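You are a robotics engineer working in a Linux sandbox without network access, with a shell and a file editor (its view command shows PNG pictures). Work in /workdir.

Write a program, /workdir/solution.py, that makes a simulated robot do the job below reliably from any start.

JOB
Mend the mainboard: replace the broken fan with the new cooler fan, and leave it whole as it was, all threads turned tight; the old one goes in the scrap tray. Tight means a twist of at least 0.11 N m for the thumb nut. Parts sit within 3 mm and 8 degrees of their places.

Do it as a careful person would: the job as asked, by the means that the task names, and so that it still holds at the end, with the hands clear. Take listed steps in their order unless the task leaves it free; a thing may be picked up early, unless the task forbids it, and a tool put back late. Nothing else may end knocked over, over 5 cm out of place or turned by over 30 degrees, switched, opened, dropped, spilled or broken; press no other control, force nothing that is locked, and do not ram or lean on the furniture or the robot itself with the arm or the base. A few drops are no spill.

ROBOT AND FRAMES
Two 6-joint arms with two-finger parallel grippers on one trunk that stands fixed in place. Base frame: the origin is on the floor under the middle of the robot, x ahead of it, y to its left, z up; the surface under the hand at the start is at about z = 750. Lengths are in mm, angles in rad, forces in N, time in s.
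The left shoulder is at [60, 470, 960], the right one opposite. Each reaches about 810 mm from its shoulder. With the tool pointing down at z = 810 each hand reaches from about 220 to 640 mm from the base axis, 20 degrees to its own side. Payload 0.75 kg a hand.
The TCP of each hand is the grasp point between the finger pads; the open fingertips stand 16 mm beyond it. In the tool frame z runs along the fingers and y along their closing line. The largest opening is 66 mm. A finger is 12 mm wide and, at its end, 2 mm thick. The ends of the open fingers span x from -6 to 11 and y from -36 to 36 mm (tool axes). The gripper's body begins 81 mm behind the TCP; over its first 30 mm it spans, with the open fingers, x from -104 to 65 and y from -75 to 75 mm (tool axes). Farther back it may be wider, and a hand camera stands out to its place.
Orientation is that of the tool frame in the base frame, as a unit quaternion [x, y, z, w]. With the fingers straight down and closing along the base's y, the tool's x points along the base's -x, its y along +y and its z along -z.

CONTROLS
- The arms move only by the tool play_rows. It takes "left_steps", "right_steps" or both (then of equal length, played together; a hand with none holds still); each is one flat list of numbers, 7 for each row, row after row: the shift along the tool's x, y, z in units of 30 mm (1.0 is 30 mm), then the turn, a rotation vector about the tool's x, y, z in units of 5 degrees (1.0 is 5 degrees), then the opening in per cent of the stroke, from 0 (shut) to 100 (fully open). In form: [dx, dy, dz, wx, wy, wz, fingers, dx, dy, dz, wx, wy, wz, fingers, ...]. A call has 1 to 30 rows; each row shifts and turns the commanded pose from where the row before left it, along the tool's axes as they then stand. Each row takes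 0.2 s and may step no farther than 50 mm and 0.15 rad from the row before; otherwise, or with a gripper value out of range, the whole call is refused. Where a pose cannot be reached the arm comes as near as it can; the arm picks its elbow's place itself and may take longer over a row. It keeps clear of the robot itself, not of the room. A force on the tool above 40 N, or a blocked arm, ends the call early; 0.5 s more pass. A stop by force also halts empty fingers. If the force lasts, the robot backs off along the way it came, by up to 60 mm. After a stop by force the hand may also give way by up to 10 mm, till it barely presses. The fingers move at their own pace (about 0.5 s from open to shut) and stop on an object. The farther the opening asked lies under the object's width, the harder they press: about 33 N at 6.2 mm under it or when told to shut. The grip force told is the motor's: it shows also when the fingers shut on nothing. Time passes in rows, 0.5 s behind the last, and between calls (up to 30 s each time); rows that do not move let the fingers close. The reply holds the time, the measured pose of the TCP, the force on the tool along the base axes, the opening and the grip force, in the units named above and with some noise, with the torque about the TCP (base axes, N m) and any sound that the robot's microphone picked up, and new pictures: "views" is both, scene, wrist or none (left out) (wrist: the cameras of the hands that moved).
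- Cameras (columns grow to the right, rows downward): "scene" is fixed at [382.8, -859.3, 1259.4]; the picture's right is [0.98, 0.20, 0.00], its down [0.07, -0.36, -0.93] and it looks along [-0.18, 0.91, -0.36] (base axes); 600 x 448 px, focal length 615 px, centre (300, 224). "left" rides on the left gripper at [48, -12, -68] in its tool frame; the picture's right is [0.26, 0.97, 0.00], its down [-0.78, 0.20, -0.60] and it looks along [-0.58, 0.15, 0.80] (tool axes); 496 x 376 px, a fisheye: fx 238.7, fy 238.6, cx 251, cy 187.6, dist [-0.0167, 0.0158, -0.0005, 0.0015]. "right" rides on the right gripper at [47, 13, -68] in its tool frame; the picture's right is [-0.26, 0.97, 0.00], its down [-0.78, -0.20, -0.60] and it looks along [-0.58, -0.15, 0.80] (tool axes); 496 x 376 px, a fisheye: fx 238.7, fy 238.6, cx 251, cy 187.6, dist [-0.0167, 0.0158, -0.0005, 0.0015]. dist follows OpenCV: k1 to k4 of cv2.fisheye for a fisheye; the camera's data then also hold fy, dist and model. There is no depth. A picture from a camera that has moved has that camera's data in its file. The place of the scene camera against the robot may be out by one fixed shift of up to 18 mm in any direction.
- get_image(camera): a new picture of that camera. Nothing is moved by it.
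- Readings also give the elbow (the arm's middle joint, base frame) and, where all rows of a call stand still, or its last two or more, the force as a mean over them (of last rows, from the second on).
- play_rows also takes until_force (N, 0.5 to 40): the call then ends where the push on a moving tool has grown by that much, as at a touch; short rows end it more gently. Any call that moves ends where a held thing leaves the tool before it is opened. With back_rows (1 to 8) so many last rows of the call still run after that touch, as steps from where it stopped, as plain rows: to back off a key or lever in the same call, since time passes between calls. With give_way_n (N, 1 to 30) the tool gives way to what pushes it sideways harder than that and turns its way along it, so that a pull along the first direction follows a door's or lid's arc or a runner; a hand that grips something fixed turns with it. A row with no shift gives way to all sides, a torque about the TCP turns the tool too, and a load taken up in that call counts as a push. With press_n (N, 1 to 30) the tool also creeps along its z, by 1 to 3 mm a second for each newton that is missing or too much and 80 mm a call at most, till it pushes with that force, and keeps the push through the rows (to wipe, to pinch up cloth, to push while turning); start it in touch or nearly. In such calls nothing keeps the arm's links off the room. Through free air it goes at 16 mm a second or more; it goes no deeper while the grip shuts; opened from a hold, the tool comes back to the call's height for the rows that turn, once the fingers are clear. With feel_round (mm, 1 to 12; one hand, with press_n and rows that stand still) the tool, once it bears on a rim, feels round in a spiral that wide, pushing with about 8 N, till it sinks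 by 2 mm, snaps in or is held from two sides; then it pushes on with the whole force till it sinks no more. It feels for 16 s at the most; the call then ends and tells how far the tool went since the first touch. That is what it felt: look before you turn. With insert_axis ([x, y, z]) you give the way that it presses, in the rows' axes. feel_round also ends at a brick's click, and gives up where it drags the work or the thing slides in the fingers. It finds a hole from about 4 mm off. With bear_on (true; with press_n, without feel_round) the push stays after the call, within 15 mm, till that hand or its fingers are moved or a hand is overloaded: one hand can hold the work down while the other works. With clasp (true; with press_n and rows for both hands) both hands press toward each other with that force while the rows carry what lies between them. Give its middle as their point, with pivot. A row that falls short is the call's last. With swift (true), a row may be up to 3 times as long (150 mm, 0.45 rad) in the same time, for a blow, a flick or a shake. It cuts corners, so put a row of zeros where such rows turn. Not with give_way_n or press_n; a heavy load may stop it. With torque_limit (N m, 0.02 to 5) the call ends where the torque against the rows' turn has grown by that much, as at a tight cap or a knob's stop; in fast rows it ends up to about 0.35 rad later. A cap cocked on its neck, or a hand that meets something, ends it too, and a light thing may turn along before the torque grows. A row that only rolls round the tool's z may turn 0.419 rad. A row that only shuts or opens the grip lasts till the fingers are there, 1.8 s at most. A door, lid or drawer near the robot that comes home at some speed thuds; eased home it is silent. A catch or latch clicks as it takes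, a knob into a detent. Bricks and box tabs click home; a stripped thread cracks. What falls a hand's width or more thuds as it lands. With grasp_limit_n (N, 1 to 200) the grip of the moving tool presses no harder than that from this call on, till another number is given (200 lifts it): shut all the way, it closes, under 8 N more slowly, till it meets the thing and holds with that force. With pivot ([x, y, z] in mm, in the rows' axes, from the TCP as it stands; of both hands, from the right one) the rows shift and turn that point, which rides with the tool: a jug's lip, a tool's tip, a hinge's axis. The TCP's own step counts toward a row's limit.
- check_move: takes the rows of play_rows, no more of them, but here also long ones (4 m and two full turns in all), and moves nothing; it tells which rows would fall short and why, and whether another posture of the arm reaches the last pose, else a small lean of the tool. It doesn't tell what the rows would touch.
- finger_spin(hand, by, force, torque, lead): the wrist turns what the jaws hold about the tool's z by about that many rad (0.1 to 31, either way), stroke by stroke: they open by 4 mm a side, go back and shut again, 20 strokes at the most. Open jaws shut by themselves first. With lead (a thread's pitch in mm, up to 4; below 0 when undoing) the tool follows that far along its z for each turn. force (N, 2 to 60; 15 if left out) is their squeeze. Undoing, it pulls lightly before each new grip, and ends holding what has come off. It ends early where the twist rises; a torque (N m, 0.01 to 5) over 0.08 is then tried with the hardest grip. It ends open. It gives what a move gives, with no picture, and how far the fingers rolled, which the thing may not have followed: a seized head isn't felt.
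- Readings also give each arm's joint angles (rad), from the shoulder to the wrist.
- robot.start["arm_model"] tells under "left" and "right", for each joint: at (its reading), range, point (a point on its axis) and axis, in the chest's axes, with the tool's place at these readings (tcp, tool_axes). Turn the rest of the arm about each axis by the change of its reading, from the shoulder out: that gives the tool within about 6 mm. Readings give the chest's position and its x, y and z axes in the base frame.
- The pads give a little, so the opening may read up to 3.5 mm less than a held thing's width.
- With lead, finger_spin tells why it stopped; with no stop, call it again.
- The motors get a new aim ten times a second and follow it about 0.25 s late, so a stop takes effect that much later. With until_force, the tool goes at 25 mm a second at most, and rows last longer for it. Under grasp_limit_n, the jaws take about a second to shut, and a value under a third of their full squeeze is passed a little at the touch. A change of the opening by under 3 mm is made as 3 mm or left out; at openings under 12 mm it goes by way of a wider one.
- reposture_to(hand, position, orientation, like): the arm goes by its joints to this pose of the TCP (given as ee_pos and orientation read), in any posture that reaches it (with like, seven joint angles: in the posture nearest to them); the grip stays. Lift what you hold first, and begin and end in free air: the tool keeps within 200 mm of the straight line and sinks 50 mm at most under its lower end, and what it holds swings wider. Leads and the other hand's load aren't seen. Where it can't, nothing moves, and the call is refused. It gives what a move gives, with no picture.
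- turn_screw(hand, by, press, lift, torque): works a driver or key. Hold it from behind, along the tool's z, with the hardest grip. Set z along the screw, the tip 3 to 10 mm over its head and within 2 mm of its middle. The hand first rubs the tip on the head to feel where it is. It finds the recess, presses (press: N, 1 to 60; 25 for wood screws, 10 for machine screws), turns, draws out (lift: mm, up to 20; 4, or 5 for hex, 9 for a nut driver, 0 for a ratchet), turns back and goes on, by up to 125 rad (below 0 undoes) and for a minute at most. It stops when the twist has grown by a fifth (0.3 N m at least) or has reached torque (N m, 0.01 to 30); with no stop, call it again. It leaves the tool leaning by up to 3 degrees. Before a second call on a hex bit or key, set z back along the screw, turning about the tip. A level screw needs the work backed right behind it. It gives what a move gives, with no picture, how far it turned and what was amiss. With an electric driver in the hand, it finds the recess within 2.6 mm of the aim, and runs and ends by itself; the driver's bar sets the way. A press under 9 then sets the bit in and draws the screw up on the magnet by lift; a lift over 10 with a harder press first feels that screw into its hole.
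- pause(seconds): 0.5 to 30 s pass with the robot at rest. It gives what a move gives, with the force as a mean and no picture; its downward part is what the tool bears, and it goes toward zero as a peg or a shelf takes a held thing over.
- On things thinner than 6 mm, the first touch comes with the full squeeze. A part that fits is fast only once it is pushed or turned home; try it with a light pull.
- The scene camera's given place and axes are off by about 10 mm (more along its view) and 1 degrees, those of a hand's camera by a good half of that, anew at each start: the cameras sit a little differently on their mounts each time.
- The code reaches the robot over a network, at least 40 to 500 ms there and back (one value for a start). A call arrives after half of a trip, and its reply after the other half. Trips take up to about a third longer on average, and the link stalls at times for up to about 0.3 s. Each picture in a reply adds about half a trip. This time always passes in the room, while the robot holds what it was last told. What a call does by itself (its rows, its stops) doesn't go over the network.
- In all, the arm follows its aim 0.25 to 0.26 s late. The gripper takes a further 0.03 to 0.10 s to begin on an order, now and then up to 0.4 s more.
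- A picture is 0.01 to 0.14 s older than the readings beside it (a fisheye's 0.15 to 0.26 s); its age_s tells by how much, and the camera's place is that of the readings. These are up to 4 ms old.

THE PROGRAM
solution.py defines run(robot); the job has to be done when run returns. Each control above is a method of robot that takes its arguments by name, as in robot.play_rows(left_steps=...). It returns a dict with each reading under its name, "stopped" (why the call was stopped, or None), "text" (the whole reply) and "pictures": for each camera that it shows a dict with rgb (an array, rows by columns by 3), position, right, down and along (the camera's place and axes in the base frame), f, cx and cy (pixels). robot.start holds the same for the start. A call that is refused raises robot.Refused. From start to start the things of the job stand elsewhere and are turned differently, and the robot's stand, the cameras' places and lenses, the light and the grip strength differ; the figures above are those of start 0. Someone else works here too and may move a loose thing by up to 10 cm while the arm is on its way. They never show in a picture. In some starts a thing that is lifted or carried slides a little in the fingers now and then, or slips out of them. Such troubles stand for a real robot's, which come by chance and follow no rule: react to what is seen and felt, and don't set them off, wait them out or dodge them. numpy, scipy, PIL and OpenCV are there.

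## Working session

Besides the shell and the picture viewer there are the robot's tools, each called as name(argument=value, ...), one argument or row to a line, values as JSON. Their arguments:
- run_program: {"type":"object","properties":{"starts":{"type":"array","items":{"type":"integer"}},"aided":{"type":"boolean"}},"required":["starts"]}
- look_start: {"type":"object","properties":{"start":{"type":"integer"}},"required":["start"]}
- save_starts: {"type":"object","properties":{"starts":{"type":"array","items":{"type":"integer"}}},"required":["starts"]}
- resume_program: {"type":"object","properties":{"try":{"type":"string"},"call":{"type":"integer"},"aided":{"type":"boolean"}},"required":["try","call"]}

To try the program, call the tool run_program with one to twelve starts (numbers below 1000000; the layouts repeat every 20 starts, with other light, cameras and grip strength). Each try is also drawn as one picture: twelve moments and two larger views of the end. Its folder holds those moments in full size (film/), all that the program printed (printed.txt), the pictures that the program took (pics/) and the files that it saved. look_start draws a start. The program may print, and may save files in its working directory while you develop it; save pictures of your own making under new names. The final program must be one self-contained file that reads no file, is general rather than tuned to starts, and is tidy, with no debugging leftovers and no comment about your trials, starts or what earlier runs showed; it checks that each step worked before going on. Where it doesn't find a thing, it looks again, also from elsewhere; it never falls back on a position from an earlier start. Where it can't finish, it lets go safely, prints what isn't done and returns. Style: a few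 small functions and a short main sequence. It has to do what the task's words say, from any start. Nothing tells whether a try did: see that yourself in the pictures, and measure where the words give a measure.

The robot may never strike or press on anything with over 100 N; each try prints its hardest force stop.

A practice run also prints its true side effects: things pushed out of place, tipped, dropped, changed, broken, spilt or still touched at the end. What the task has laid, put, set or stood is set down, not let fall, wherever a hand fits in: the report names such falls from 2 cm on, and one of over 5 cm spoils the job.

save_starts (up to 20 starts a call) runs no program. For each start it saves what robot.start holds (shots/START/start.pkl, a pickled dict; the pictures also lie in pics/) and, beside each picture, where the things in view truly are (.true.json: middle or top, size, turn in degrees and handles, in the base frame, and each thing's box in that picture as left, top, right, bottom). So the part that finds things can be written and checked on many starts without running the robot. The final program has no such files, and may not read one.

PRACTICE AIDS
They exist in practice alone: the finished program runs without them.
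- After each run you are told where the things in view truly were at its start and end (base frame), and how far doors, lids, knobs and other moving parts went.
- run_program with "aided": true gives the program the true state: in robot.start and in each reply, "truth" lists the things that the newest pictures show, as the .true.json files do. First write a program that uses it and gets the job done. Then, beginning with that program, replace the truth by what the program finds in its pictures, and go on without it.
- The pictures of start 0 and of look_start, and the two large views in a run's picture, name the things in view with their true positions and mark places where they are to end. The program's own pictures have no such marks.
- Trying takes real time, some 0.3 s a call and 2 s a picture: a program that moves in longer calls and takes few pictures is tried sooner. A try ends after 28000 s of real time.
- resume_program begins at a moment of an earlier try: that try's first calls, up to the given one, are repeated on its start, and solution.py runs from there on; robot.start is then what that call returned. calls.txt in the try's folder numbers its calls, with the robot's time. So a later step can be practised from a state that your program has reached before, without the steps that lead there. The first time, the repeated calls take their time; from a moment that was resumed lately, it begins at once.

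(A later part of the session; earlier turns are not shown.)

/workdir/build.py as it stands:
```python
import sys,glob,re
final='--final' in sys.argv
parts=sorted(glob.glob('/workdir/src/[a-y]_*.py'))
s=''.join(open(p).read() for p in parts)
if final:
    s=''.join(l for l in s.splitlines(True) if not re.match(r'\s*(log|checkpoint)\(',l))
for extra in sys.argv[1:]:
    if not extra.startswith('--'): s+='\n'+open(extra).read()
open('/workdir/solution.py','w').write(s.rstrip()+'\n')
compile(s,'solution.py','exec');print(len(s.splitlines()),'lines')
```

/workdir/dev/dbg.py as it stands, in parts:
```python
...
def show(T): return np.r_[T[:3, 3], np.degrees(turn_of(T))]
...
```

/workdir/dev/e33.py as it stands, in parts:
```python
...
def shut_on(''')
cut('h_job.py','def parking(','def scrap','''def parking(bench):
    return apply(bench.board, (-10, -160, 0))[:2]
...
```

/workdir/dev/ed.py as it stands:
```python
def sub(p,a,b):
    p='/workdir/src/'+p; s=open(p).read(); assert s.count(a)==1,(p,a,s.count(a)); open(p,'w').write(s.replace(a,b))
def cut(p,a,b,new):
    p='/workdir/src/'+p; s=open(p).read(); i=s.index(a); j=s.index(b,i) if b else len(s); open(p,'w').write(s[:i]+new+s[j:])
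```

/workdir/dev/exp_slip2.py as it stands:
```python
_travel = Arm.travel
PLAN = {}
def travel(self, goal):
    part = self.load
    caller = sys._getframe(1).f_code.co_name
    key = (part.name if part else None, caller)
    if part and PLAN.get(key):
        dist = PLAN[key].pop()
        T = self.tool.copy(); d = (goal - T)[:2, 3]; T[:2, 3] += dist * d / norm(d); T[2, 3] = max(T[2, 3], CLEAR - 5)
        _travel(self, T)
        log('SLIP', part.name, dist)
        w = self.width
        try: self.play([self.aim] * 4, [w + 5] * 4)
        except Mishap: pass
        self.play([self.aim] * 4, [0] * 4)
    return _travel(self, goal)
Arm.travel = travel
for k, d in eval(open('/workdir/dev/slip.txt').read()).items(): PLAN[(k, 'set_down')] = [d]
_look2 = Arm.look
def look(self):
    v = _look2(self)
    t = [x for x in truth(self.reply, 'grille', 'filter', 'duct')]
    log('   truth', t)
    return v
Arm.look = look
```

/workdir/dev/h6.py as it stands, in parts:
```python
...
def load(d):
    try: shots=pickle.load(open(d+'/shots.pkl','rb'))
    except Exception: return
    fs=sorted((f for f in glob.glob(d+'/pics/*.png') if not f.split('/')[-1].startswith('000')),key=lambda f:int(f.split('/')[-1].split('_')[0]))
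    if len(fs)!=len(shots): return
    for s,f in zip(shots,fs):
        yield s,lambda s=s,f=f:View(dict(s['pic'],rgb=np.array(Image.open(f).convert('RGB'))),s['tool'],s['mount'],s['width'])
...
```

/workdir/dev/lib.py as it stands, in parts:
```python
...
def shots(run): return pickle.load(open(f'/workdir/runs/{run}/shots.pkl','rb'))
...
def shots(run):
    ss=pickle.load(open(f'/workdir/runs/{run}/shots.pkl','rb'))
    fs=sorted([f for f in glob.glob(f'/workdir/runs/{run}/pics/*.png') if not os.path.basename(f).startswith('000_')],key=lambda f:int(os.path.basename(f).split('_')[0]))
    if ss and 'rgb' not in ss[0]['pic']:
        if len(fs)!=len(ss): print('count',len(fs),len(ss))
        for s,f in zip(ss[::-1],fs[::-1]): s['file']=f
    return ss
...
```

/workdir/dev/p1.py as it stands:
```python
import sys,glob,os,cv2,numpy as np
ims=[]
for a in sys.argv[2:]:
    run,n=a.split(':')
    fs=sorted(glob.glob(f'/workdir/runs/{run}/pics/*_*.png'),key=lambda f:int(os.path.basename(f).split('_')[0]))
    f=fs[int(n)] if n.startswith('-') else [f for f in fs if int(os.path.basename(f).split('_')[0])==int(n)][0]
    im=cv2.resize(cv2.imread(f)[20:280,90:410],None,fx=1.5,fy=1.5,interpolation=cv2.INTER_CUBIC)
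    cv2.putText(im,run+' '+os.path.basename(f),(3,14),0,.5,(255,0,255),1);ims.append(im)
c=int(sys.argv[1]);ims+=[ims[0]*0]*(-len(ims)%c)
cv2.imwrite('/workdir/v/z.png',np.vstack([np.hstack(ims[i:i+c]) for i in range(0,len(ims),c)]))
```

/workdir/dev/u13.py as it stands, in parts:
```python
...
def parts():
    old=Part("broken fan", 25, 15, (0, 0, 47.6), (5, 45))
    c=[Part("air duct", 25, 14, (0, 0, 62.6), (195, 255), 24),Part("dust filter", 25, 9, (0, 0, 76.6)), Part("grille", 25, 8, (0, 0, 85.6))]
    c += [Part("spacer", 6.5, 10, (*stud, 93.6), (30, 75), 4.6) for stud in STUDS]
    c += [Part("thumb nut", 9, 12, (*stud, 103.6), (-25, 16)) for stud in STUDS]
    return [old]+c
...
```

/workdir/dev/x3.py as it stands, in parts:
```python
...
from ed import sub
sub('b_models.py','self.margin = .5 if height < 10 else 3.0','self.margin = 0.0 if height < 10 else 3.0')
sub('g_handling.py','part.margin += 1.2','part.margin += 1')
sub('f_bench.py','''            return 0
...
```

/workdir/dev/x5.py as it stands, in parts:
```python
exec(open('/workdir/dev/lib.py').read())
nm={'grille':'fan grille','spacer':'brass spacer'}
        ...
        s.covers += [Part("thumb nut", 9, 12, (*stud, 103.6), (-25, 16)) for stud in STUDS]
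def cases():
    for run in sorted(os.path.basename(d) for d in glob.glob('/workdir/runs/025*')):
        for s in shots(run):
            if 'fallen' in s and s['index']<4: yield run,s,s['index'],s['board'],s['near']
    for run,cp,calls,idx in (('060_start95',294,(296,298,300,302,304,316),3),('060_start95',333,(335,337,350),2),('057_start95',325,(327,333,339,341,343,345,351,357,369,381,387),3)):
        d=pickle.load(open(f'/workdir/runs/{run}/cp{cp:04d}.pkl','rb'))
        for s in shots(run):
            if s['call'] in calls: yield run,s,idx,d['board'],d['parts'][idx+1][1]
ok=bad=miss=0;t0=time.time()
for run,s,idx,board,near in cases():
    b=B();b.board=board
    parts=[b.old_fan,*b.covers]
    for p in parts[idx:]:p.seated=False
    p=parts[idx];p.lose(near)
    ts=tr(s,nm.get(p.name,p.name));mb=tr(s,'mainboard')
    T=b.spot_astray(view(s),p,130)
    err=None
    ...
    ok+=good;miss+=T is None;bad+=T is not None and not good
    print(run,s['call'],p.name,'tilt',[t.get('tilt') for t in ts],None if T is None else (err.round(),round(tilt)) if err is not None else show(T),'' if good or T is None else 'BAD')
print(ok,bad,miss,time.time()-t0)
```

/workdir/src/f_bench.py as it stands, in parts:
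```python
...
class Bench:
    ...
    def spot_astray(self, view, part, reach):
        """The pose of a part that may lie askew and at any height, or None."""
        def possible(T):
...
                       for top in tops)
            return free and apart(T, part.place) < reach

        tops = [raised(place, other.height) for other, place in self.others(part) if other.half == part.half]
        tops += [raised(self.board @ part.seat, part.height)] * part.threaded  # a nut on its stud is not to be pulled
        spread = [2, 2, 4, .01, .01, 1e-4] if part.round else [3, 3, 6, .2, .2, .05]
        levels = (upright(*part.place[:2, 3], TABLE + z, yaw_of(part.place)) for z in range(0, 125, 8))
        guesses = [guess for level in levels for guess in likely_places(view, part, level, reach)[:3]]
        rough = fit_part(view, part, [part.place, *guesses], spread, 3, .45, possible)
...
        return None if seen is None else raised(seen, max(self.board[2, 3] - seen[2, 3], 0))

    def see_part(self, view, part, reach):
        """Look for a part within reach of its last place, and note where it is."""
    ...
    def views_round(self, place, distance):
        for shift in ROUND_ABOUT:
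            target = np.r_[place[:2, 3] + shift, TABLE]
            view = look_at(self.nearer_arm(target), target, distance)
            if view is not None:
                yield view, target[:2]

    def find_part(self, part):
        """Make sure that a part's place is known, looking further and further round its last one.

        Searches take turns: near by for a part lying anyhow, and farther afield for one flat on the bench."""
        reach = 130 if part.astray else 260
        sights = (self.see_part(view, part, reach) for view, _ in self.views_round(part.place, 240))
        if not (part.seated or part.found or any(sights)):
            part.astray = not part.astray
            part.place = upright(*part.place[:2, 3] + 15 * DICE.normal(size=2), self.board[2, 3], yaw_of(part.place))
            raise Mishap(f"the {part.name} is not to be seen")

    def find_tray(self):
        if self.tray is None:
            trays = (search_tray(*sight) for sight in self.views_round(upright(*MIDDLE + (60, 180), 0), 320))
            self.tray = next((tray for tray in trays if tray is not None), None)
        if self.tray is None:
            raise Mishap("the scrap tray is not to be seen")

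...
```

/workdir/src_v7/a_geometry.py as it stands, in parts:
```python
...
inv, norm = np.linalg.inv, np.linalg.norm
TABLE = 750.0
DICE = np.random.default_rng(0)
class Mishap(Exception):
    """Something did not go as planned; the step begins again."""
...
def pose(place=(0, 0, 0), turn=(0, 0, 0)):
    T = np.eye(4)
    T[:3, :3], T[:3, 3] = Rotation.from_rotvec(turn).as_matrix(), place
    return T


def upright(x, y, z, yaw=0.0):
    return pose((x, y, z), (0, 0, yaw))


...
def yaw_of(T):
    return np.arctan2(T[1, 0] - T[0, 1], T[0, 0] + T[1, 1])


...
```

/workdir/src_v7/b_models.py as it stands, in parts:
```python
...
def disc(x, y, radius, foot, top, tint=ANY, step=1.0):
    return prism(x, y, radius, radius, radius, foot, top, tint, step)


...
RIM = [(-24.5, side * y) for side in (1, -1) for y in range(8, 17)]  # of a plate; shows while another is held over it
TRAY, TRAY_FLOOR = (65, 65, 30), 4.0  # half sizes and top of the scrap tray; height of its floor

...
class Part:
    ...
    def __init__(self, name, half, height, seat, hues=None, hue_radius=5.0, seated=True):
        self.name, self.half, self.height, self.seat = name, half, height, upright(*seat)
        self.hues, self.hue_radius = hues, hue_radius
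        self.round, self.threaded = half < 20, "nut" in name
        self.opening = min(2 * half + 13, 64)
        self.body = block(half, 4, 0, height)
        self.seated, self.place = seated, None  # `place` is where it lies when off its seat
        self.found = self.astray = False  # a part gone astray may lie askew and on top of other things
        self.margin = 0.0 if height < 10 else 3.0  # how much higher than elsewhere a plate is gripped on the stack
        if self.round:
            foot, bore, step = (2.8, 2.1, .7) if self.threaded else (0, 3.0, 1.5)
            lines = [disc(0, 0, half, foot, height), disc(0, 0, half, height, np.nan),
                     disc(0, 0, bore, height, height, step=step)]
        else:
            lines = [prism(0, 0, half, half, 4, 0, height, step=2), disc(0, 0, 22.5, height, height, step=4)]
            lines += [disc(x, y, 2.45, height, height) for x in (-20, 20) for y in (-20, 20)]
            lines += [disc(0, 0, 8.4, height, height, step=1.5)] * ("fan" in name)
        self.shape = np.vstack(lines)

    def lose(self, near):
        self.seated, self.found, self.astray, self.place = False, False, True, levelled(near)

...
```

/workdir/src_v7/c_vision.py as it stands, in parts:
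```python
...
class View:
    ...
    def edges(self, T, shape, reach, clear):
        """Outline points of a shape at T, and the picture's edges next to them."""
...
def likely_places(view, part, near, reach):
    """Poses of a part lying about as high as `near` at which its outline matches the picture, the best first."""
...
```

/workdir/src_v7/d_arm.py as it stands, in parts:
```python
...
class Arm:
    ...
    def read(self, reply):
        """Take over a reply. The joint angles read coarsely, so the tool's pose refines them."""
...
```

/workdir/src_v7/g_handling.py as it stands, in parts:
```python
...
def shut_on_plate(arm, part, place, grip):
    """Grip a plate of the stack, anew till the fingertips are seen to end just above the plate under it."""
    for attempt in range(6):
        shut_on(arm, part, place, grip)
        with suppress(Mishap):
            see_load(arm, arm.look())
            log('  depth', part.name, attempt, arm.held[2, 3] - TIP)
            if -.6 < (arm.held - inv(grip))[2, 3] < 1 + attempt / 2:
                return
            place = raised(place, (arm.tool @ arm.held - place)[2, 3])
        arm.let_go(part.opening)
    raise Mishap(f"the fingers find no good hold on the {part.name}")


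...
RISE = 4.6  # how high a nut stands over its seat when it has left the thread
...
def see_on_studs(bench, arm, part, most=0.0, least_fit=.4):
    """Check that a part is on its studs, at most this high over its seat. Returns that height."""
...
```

```bash
cd /workdir && cat > dev/x10.py <<'E'
import sys; sys.path.insert(0,'/workdir/dev')
from ed import sub
sub('b_models.py','''TRAY, TRAY_FLOOR =''','''WIRES = np.vstack([disc(0, 0, r, 7.5, 7.5, (1, 1, 1), 3) for r in (4.6, 9.2, 13.8, 18.4)]) + np.eye(10)[9]  # thin lines
TRAY, TRAY_FLOOR =''')
sub('b_models.py','''        self.shape = np.vstack(lines)
''','''        self.lines = lines

    @property
    def shape(self):
        """The part's edges. Gone astray, the grille is told from other dark things by its bright wires."""
        return np.vstack(self.lines + [WIRES] * (self.astray and self.name == "grille"))
''')
sub('g_handling.py' if False else 'h_job.py','''            with suppress(Mishap):
                see_on_studs(bench, bench.right, part, RISE * part.threaded, least_fit=.6)
                part.seated, part.astray = True, False
''','''            part.astray = False
            with suppress(Mishap):
                see_on_studs(bench, bench.right, part, RISE * part.threaded, least_fit=.6)
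                part.seated = True
''')
E
python3 dev/x10.py; grep -n "astray" src/*.py; echo "{'grille':68}" > dev/slip.txt; echo 1 > dev/nsteps.txt; python3 build.py dev/dbg.py dev/exp_slip2.py; (python3 dev/x5.py > v/x5c.txt 2>&1 &)
```

```text
src/b_models.py:92:        self.found = self.astray = False  # a part gone astray may lie askew and on top of other things
src/b_models.py:106:        """The part's edges. Gone astray, the grille is told from other dark things by its bright wires."""
src/b_models.py:107:        return np.vstack(self.lines + [WIRES] * (self.astray and self.name == "grille"))
src/b_models.py:110:        self.seated, self.found, self.astray, self.place = False, False, True, levelled(near)
src/f_bench.py:56:    def spot_astray(self, view, part, reach):
src/f_bench.py:74:        seen = (self.spot_astray if part.astray else self.spot_on_bench)(view, part, reach)
src/f_bench.py:78:            log('seen', part.name, show(part.place), part.astray)
src/f_bench.py:92:        reach = 130 if part.astray else 260
src/f_bench.py:95:            part.astray = not part.astray
src/f_bench.py:122:        return self.room(part, place, grip) > (-2 if part.astray else 2) and arm.reaches(place @ grip)
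src/g_handling.py:104:    part.place, part.astray = standing, False
src/h_job.py:24:    if part.seated or part.astray:
src/h_job.py:66:        part.seated, part.astray = True, False
src/h_job.py:95:    """After a mishap: make sure of the board, and see whether a part gone astray is on its studs after all."""
src/h_job.py:100:        if part.astray and not part.found and apart(part.place, bench.board) < 50:
src/h_job.py:102:            part.astray = False
1317 lines
```

resume_program(
  try="054_start95",
  call=262,
  aided=true,
)

```text
start 95: the program ran to its end; ended at 663 s after 52 calls; force stops 0; side effects: none; picture: runs/061_start95/film.png
truly, at the start (base frame, mm): mainboard middle [297.0, -286.0, 805.0], turned -87.0 degrees; cooler fan middle [372.0, -90.0, 757.0], turned -89.0 degrees; air duct middle [297.0, -286.0, 820.0], turned -87.0 degrees; dust filter middle [297.0, -286.0, 831.0], turned -87.0 degrees; fan grille middle [297.0, -286.0, 840.0], turned -87.0 degrees; brass spacer middle [276.0, -267.0, 849.0], turned -87.0 degrees; brass spacer middle [318.0, -305.0, 849.0], turned -87.0 degrees; thumb nut middle [276.0, -267.0, 860.0], turned -87.0 degrees; thumb nut middle [318.0, -305.0, 860.0], turned -87.0 degrees; broken fan middle [297.0, -286.0, 805.0], turned -87.0 degrees; scrap top [314.0, 104.0, 754.0], turned -2.0 degrees; computer side cover middle [681.0, 670.0, 905.0], turned -87.0 degrees; hard drive middle [492.0, -445.0, 760.0], turned -89.0 degrees; paper ball middle [588.0, 262.0, 768.0]; case screw middle [500.0, 205.0, 768.0], turned -70.0 degrees; cross screwdriver middle [435.0, -605.0, 765.0], turned -86.0 degrees
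truly, at the end (base frame, mm): mainboard middle [297.0, -286.0, 805.0], turned -87.0 degrees; cooler fan middle [372.0, -90.0, 757.0], turned -89.0 degrees; air duct middle [297.0, -286.0, 820.0], turned -87.0 degrees; dust filter middle [297.0, -286.0, 831.0], turned -87.0 degrees; fan grille middle [293.0, -323.0, 793.0], turned 93.0 degrees; brass spacer middle [311.0, -484.0, 755.0], turned -86.0 degrees; brass spacer middle [273.0, -478.0, 755.0], turned -88.0 degrees; thumb nut middle [257.0, -438.0, 756.0], turned -179.0 degrees; thumb nut middle [297.0, -445.0, 756.0], turned -117.0 degrees; broken fan middle [297.0, -287.0, 805.0], turned -87.0 degrees; scrap top [314.0, 104.0, 754.0], turned -2.0 degrees; hard drive middle [493.0, -316.0, 760.0], turned -91.0 degrees; hard drive middle [492.0, -185.0, 760.0], turned -89.0 degrees; hard drive middle [492.0, -445.0, 760.0], turned -89.0 degrees; right patch plug middle [568.0, -90.0, 757.0], turned -90.0 degrees; scrap tray middle [314.0, 104.0, 765.0], turned -2.0 degrees
truly, parts that move: dock clone button slides from 0 (shut) to 2 (open) mm: -0 at the start, -0 to -0 on the way, -0 at the end; dock test button slides from 0 (shut) to 2 (open) mm: -0 at the start, -0 to -0 on the way, -0 at the end; dock erase button slides from 0 (shut) to 2 (open) mm: -0 at the start, -0 to -0 on the way, -0 at the end; label print button slides from 0 (shut) to 2 (open) mm: -0 at the start, -0 to -0 on the way, -0 at the end; cable test button slides from 0 (shut) to 2 (open) mm: -0 at the start, -0 to -0 on the way, -0 at the end
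Mishap: the grille has slipped.
Mishap: the grille is not to be seen.
```

```bash
cd /workdir && grep -v "peaks\|sink\|  board" runs/061_start95/log.txt | sed "s/('air duct.*('fan/('fan/" | cut -c1-200 | sed -n '/SLIP/,$p'; sed 's/array//g' v/x5c.txt | tail -62; ls runs/061_start95/pics/*.png | tail -3; python3 dev/p1.py 2 061_start95:-10 061_start95:-9 061_start95:-2 061_start95:-1
```

```text
 548 SLIP grille 68
 550 WORDS heard: thud
 552 MISHAP the grille has slipped call 286
 554 dropped grille [ 304.29 -351.56  899.79   -5.11  178.94   -0.58]
 560 look look<find_board 290
 560    truth [('air duct', [297.0, -286.0, 820.0], -87.0, 0), ('dust filter', [297.0, -286.0, 831.0], -87.0, 0)]
 560 ===== lay_aside grille call 290
 566 look look<look_at 292
 566    truth [('fan grille', [293.0, -323.0, 793.0], 93.0, 109)]
 566   fit grille 0.45 2 None
 575 look look<look_at 294
 575    truth [('fan grille', [293.0, -323.0, 793.0], 93.0, 109)]
 575   fit grille 0.52 2 [ 92.65 -31.29 -15.45   1.28  -1.12  -1.79]
 575   fit grille 0.68 29 None
 584 look look<look_at 296
 584    truth [('fan grille', [293.0, -323.0, 793.0], 93.0, 109)]
 584   fit grille 0.46 2 [ 88.58  39.86 -22.94  12.19   2.14   0.44]
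 584   fit grille 0.68 29 None
 594 look look<look_at 298
 594    truth [('fan grille', [293.0, -323.0, 793.0], 93.0, 109)]
 594   fit grille 0.54 2 [ -8.93  65.93 -34.32   0.62   2.91   0.5 ]
 594   fit grille 0.68 29 None
 605 look look<look_at 300
 605    truth [('fan grille', [293.0, -323.0, 793.0], 93.0, 109)]
 605   fit grille 0.51 2 [-21.06   2.54 -65.39  -0.57   4.25   4.04]
 605   fit grille 0.68 29 None
 615 look look<look_at 302
 615    truth [('fan grille', [293.0, -323.0, 793.0], 93.0, 109)]
 615   fit grille 0.45 2 None
 624 look look<look_at 304
 624    truth [('air duct', [297.0, -286.0, 820.0], -87.0, 0), ('dust filter', [297.0, -286.0, 831.0], -87.0, 0)]
 624   fit grille 0.45 2 None
 636 look look<look_at 306
 636    truth []
 636   fit grille 0.45 2 None
 636 MISHAP the grille is not to be seen call 306
 652 look look<find_board 310
 652    truth [('air duct', [297.0, -286.0, 820.0], -87.0, 0), ('dust filter', [297.0, -286.0, 831.0], -87.0, 0)]
 652 ===== lay_aside grille call 310
 659 look look<look_at 312
 659    truth [('fan grille', [293.0, -323.0, 793.0], 93.0, 109)]
 662 look look<look_at 314
 662    truth [('fan grille', [293.0, -323.0, 793.0], 93.0, 109)]
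 662   fit grille 0.6 0 [ 0.85 -0.76 -0.35 -0.08  0.36  1.58]
 662 seen grille [ 557.82 -475.99  750.16    0.      0.     -0.26] False
runs/061_start95/pics/359_right.png
runs/061_start95/pics/361_right.png
runs/061_start95/pics/363_right.png
```

View /workdir/v/z.png

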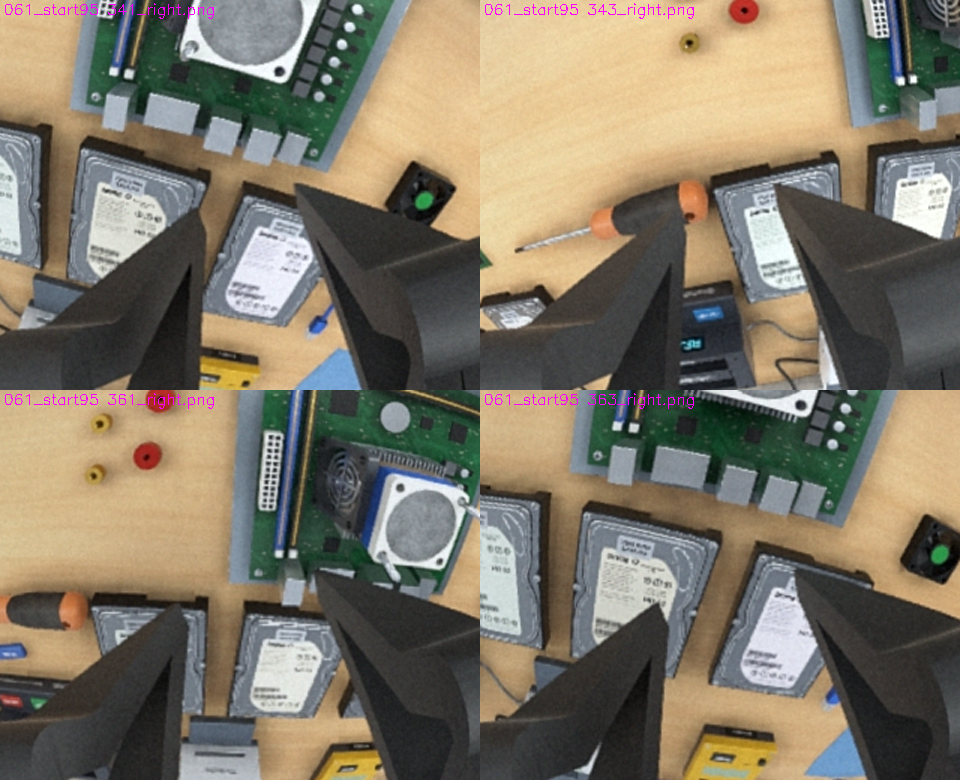

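```bash
cd /workdir && cat > dev/x11.py <<'E'
import sys; sys.path.insert(0,'/workdir/dev')
from ed import sub,cut
cut('f_bench.py','    def find_part(self, part):','    def find_tray','''    def find_part(self, part):
        """Make sure that a part's place is known, looking further and further round its last one."""
        sights = (self.see_part(view, part, 260) for view, _ in self.views_round(part.place, 240))
        if not (part.seated or part.found or any(sights)):
            part.lose(part.place @ pose(DICE.normal(size=3) * 15))
            raise Mishap(f"the {part.name} is not to be seen")

''')
cut('f_bench.py','        levels = (upright','        rough =','''        guesses = [part.place]
        for z in range(0, 125, 8):  # it gets farthest on the bench itself
            level = upright(*part.place[:2, 3], TABLE + z, yaw_of(part.place))
            guesses += likely_places(view, part, level, min(reach, 130) if z else reach)[:3]
''')
sub('f_bench.py','[part.place, *guesses], spread, 3','guesses, spread, 3')
E
python3 dev/x11.py; sed -n 44,100p src/f_bench.py; sed 's/array//g' v/x5c.txt | tail -62
```

```text
    def spot_on_bench(self, view, part, reach):
        """The pose of a part that lies flat within reach of its last place, or None."""
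        spread = [3, 3, .7, .01, .01, 1e-4] if part.round else [3, 3, 2, .01, .01, .05]
        for guess in likely_places(view, part, part.place, reach):
            beside_board = abs(inv(self.board) @ guess)[:2, 3].max() > 90
            if beside_board and all(apart(guess, place) > other.half for other, place in self.others(part)):
                seen = fit_part(view, part, [guess], spread, least=.5)
                if seen is not None:
                    return levelled(seen)
        return None

    def spot_astray(self, view, part, reach):
        """The pose of a part that may lie askew and at any height, or None."""
        def possible(T):
            free = all(apart(T, top) > 13 or abs(raised(T, part.height) - top)[2, 3] > (35 if part.round else 12)
                       for top in tops)
            return free and apart(T, part.place) < reach

        tops = [raised(place, other.height) for other, place in self.others(part) if other.half == part.half]
        tops += [raised(self.board @ part.seat, part.height)] * part.threaded  # a nut on its stud is not to be pulled
        spread = [2, 2, 4, .01, .01, 1e-4] if part.round else [3, 3, 6, .2, .2, .05]
        guesses = [part.place]
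        for z in range(0, 125, 8):  # it gets farthest on the bench itself
            level = upright(*part.place[:2, 3], TABLE + z, yaw_of(part.place))
            guesses += likely_places(view, part, level, min(reach, 130) if z else reach)[:3]
        rough = fit_part(view, part, guesses, spread, 3, .45, possible)
        seen = None if rough is None else fit_part(view, part, [rough], spread, 30, .68, possible)
        return None if seen is None else raised(seen, max(self.board[2, 3] - seen[2, 3], 0))

    def see_part(self, view, part, reach):
        """Look for a part within reach of its last place, and note where it is."""
        seen = (self.spot_astray if part.astray else self.spot_on_bench)(view, part, reach)
        part.found = seen is not None
        if part.found:
            part.place = seen
            log('seen', part.name, show(part.place), part.astray)
        return part.found

    def views_round(self, place, distance):
        for shift in ROUND_ABOUT:
            target = np.r_[place[:2, 3] + shift, TABLE]
            view = look_at(self.nearer_arm(target), target, distance)
            if view is not None:
                yield view, target[:2]

    def find_part(self, part):
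        """Make sure that a part's place is known, looking further and further round its last one."""
        sights = (self.see_part(view, part, 260) for view, _ in self.views_round(part.place, 240))
        if not (part.seated or part.found or any(sights)):
            part.lose(part.place @ pose(DICE.normal(size=3) * 15))
            raise Mishap(f"the {part.name} is not to be seen")

    def find_tray(self):
        if self.tray is None:
            trays = (search_tray(*sight) for sight in self.views_round(upright(*MIDDLE + (60, 180), 0), 320))
            self.tray = next((tray for tray in trays if tray is not None), None)
```

```bash
cd /workdir && pkill -f dev/x5.py; sed -i 's/view(s),p,130)/view(s),p,260)/; s/^    print(run/    print(flush=True,end="");print(run/' dev/x5.py && python3 - <<'E'
s=open('dev/x5.py').read()
i=s.index('def cases');j=s.index('ok=bad')
s=s[:i]+'''def cases():
    # parts lying on the bench, searched for from the stack
    for run in ('051_start62','051_start66','051_start70','051_start72','051_start74','054_start95'):
        ss=shots(run)
        cps=sorted(glob.glob(f'/workdir/runs/{run}/cp*.pkl'))
        ds=[(int(c[-8:-4]),pickle.load(open(c,'rb'))) for c in cps]
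        for idx in (2,3):
            n,d=[(n,d) for n,d in ds if d['step']=='lay_aside' and d['part']==idx][0]
            s=[s for s in ss if s['call']>n and s['tag'].startswith('look_at')][0]
            yield run,s,idx,d['board'],d['board'],d
'''+s[j:].replace("near in cases()","near,d in cases()").replace("    p=parts[idx];p.lose(near)\n","    for q,st in zip([b.old_fan,b.new_fan,*b.covers],d['parts']): q.seated,q.place,q.found=st\n    p=parts[idx];print(show(inv(board)@p.place)[:2].round(),end=' ');p.lose(near)\n")
open('dev/x12.py','w').write(s)
E
python3 dev/x5.py > v/x5c.txt 2>&1 & cd /workdir; timeout 560 python3 dev/x12.py 2>&1 | sed 's/array//g'
```

```text
[ -13. -254.] 051_start62 374 dust filter tilt [0] (([ 1., -2.,  1.]), 3) 
[  63. -217.] 051_start62 325 grille tilt [0] None 
[  57. -166.] 051_start66 365 dust filter tilt [0] (([1., 2., 5.]), 2) 
[ -43. -240.] 051_start66 335 grille tilt [0] (([4., 1., 0.]), 1) 
[  35. -243.] 051_start70 331 dust filter tilt [0] (([-1., -1.,  1.]), 1) 
[ -68. -227.] 051_start70 297 grille tilt [0] (([-1.,  0.,  1.]), 3) 
[  32. -239.] 051_start72 340 dust filter tilt [0] (([ 2., -0.,  1.]), 1) 
[ -68. -223.] 051_start72 311 grille tilt [0] (([-0., -0.,  1.]), 3) 
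[  87. -157.] 051_start74 357 dust filter tilt [0] (([-0., -0.,  1.]), 12) 
[  34. -248.] 051_start74 325 grille tilt [0] (([-3., -0.,  0.]), 2) 
[  56. -155.] 054_start95 347 dust filter tilt [0] (([-1., -1.,  2.]), 1) 
[ -30. -246.] 054_start95 321 grille tilt [0] (([ 0., -0., -0.]), 1) 
11 0 1 65.50823307037354
```

```bash
cd /workdir && python3 build.py --final && awk 'length>120{print FILENAME": "FNR": "length}' solution.py; grep -n "log(\|checkpoint\|show(\|CALLS\|open(" solution.py; python3 -m pyflakes solution.py 2>&1 | head; python3 - <<'E'
import ast,re
s=open('/workdir/solution.py').read()
t=ast.parse(s)
names=[n.name for n in ast.walk(t) if isinstance(n,(ast.FunctionDef,ast.ClassDef))]+[x.id for n in t.body if isinstance(n,ast.Assign) for tt in n.targets for x in ast.walk(tt) if isinstance(x,ast.Name)]
print([n for n in names if len(re.findall(r'\b'+n+r'\b',s))<2])
for f in ast.walk(t):
    if isinstance(f,ast.FunctionDef):
        st={x.id for x in ast.walk(f) if isinstance(x,ast.Name) and isinstance(x.ctx,ast.Store)}
        ld={x.id for x in ast.walk(f) if isinstance(x,ast.Name) and isinstance(x.ctx,ast.Load)}
        if st-ld-{'_'}: print(f.name,st-ld)
E
for i in $(seq 50); do pgrep -f dev/x5.py >/dev/null || break; sleep 10; done; sed 's/array//g' v/x5c.txt
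```

```text
1202 lines
python3.13: No module named pyflakes
['run']
025_start0 303 grille tilt [180] (([0., 1., 0.]), 5) 
025_start0 306 grille tilt [180] None 
025_start0 326 dust filter tilt [171] (([-2., -2.,  0.]), 10) 
025_start0 329 dust filter tilt [171] (([-2.,  2., -2.]), 9) 
025_start0 346 air duct tilt [56] None 
025_start0 349 air duct tilt [56] None 
025_start0 365 broken fan tilt [2] None 
025_start0 368 broken fan tilt [2] (([-3.,  1., -2.]), 2) 
025_start1 260 grille tilt [17] (([-0., -1., -2.]), 17) 
025_start1 262 grille tilt [17] None 
025_start1 281 dust filter tilt [18] (([-2., -2.,  2.]), 14) 
025_start1 284 dust filter tilt [18] (([-2.,  1., -2.]), 17) 
025_start1 305 air duct tilt [50] None 
025_start1 307 air duct tilt [50] None 
025_start2 268 grille tilt [17] (([ 0., -1., -1.]), 16) 
025_start2 270 grille tilt [17] None 
025_start2 289 dust filter tilt [14] (([ 1., -1., -1.]), 16) 
025_start2 291 dust filter tilt [14] (([ 1.,  1., -2.]), 16) 
025_start2 313 air duct tilt [19] (([ 1., -1., -1.]), 19) 
025_start2 315 air duct tilt [19] (([ 0., -1., -0.]), 19) 
025_start2 338 broken fan tilt [10] None 
025_start2 341 broken fan tilt [10] (([ 0.,  1., -1.]), 11) 
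025_start3 313 grille tilt [43] (([ 2.,  2., -3.]), 42) 
025_start3 316 grille tilt [43] None 
025_start3 333 dust filter tilt [0] (([-1.,  0.,  0.]), 0) 
025_start3 336 dust filter tilt [0] None 
025_start4 271 grille tilt [3] (([ 0.,  0., -2.]), 2) 
025_start4 274 grille tilt [3] (([ 0.,  1., -2.]), 3) 
025_start4 293 dust filter tilt [3] (([ 0.,  0., -1.]), 2) 
025_start4 296 dust filter tilt [3] (([ 0., -1.,  0.]), 3) 
025_start4 315 air duct tilt [8] (([ 0., -0.,  1.]), 7) 
025_start4 318 air duct tilt [8] (([ 1.,  1., -2.]), 7) 
025_start4 337 broken fan tilt [8] (([-0.,  0., -0.]), 8) 
025_start4 340 broken fan tilt [8] (([ 0.,  2., -1.]), 8) 
count 51 50
060_start95 296 grille tilt [17] (([ 1., -0., -0.]), 16) 
060_start95 298 grille tilt [17] None 
060_start95 300 grille tilt [17] (([ 0.,  2., -2.]), 16) 
060_start95 302 grille tilt [17] (([ 2.,  1., -3.]), 17) 
060_start95 304 grille tilt [17] None 
060_start95 316 grille tilt [17] (([ 1.,  0., -0.]), 16) 
count 51 50
060_start95 335 dust filter tilt [19] (([ 0., -1., -1.]), 19) 
060_start95 337 dust filter tilt [19] (([ 1., -1., -2.]), 18) 
060_start95 350 dust filter tilt [19] (([-0., -2.,  1.]), 19) 
count 67 66
057_start95 327 grille tilt [16] (([ 0.,  1., -1.]), 16) 
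057_start95 333 grille tilt [16] (([-0.,  1., -1.]), 16) 
057_start95 339 grille tilt [16] (([-1.,  0., -1.]), 17) 
057_start95 341 grille tilt [16] None 
057_start95 343 grille tilt [16] (([-1.,  2., -2.]), 16) 
057_start95 345 grille tilt [16] (([ 1., -0., -3.]), 16) 
057_start95 351 grille tilt [16] (([ 1.,  1., -0.]), 17) 
057_start95 357 grille tilt [16] (([ 0.,  0., -1.]), 16) 
057_start95 369 grille tilt [16] (([ 0.,  1., -1.]), 17) 
057_start95 381 grille tilt [16] (([ 1.,  1., -1.]), 17) 
057_start95 387 grille tilt [16] (([ 1.,  1., -1.]), 16) 
40 0 14 300.7201797962189
```

```bash
cd /workdir && cp solution.py dev/final_e.py && rm -rf src_v7 && cp -r src src_v7
```

```text
(no output)
```

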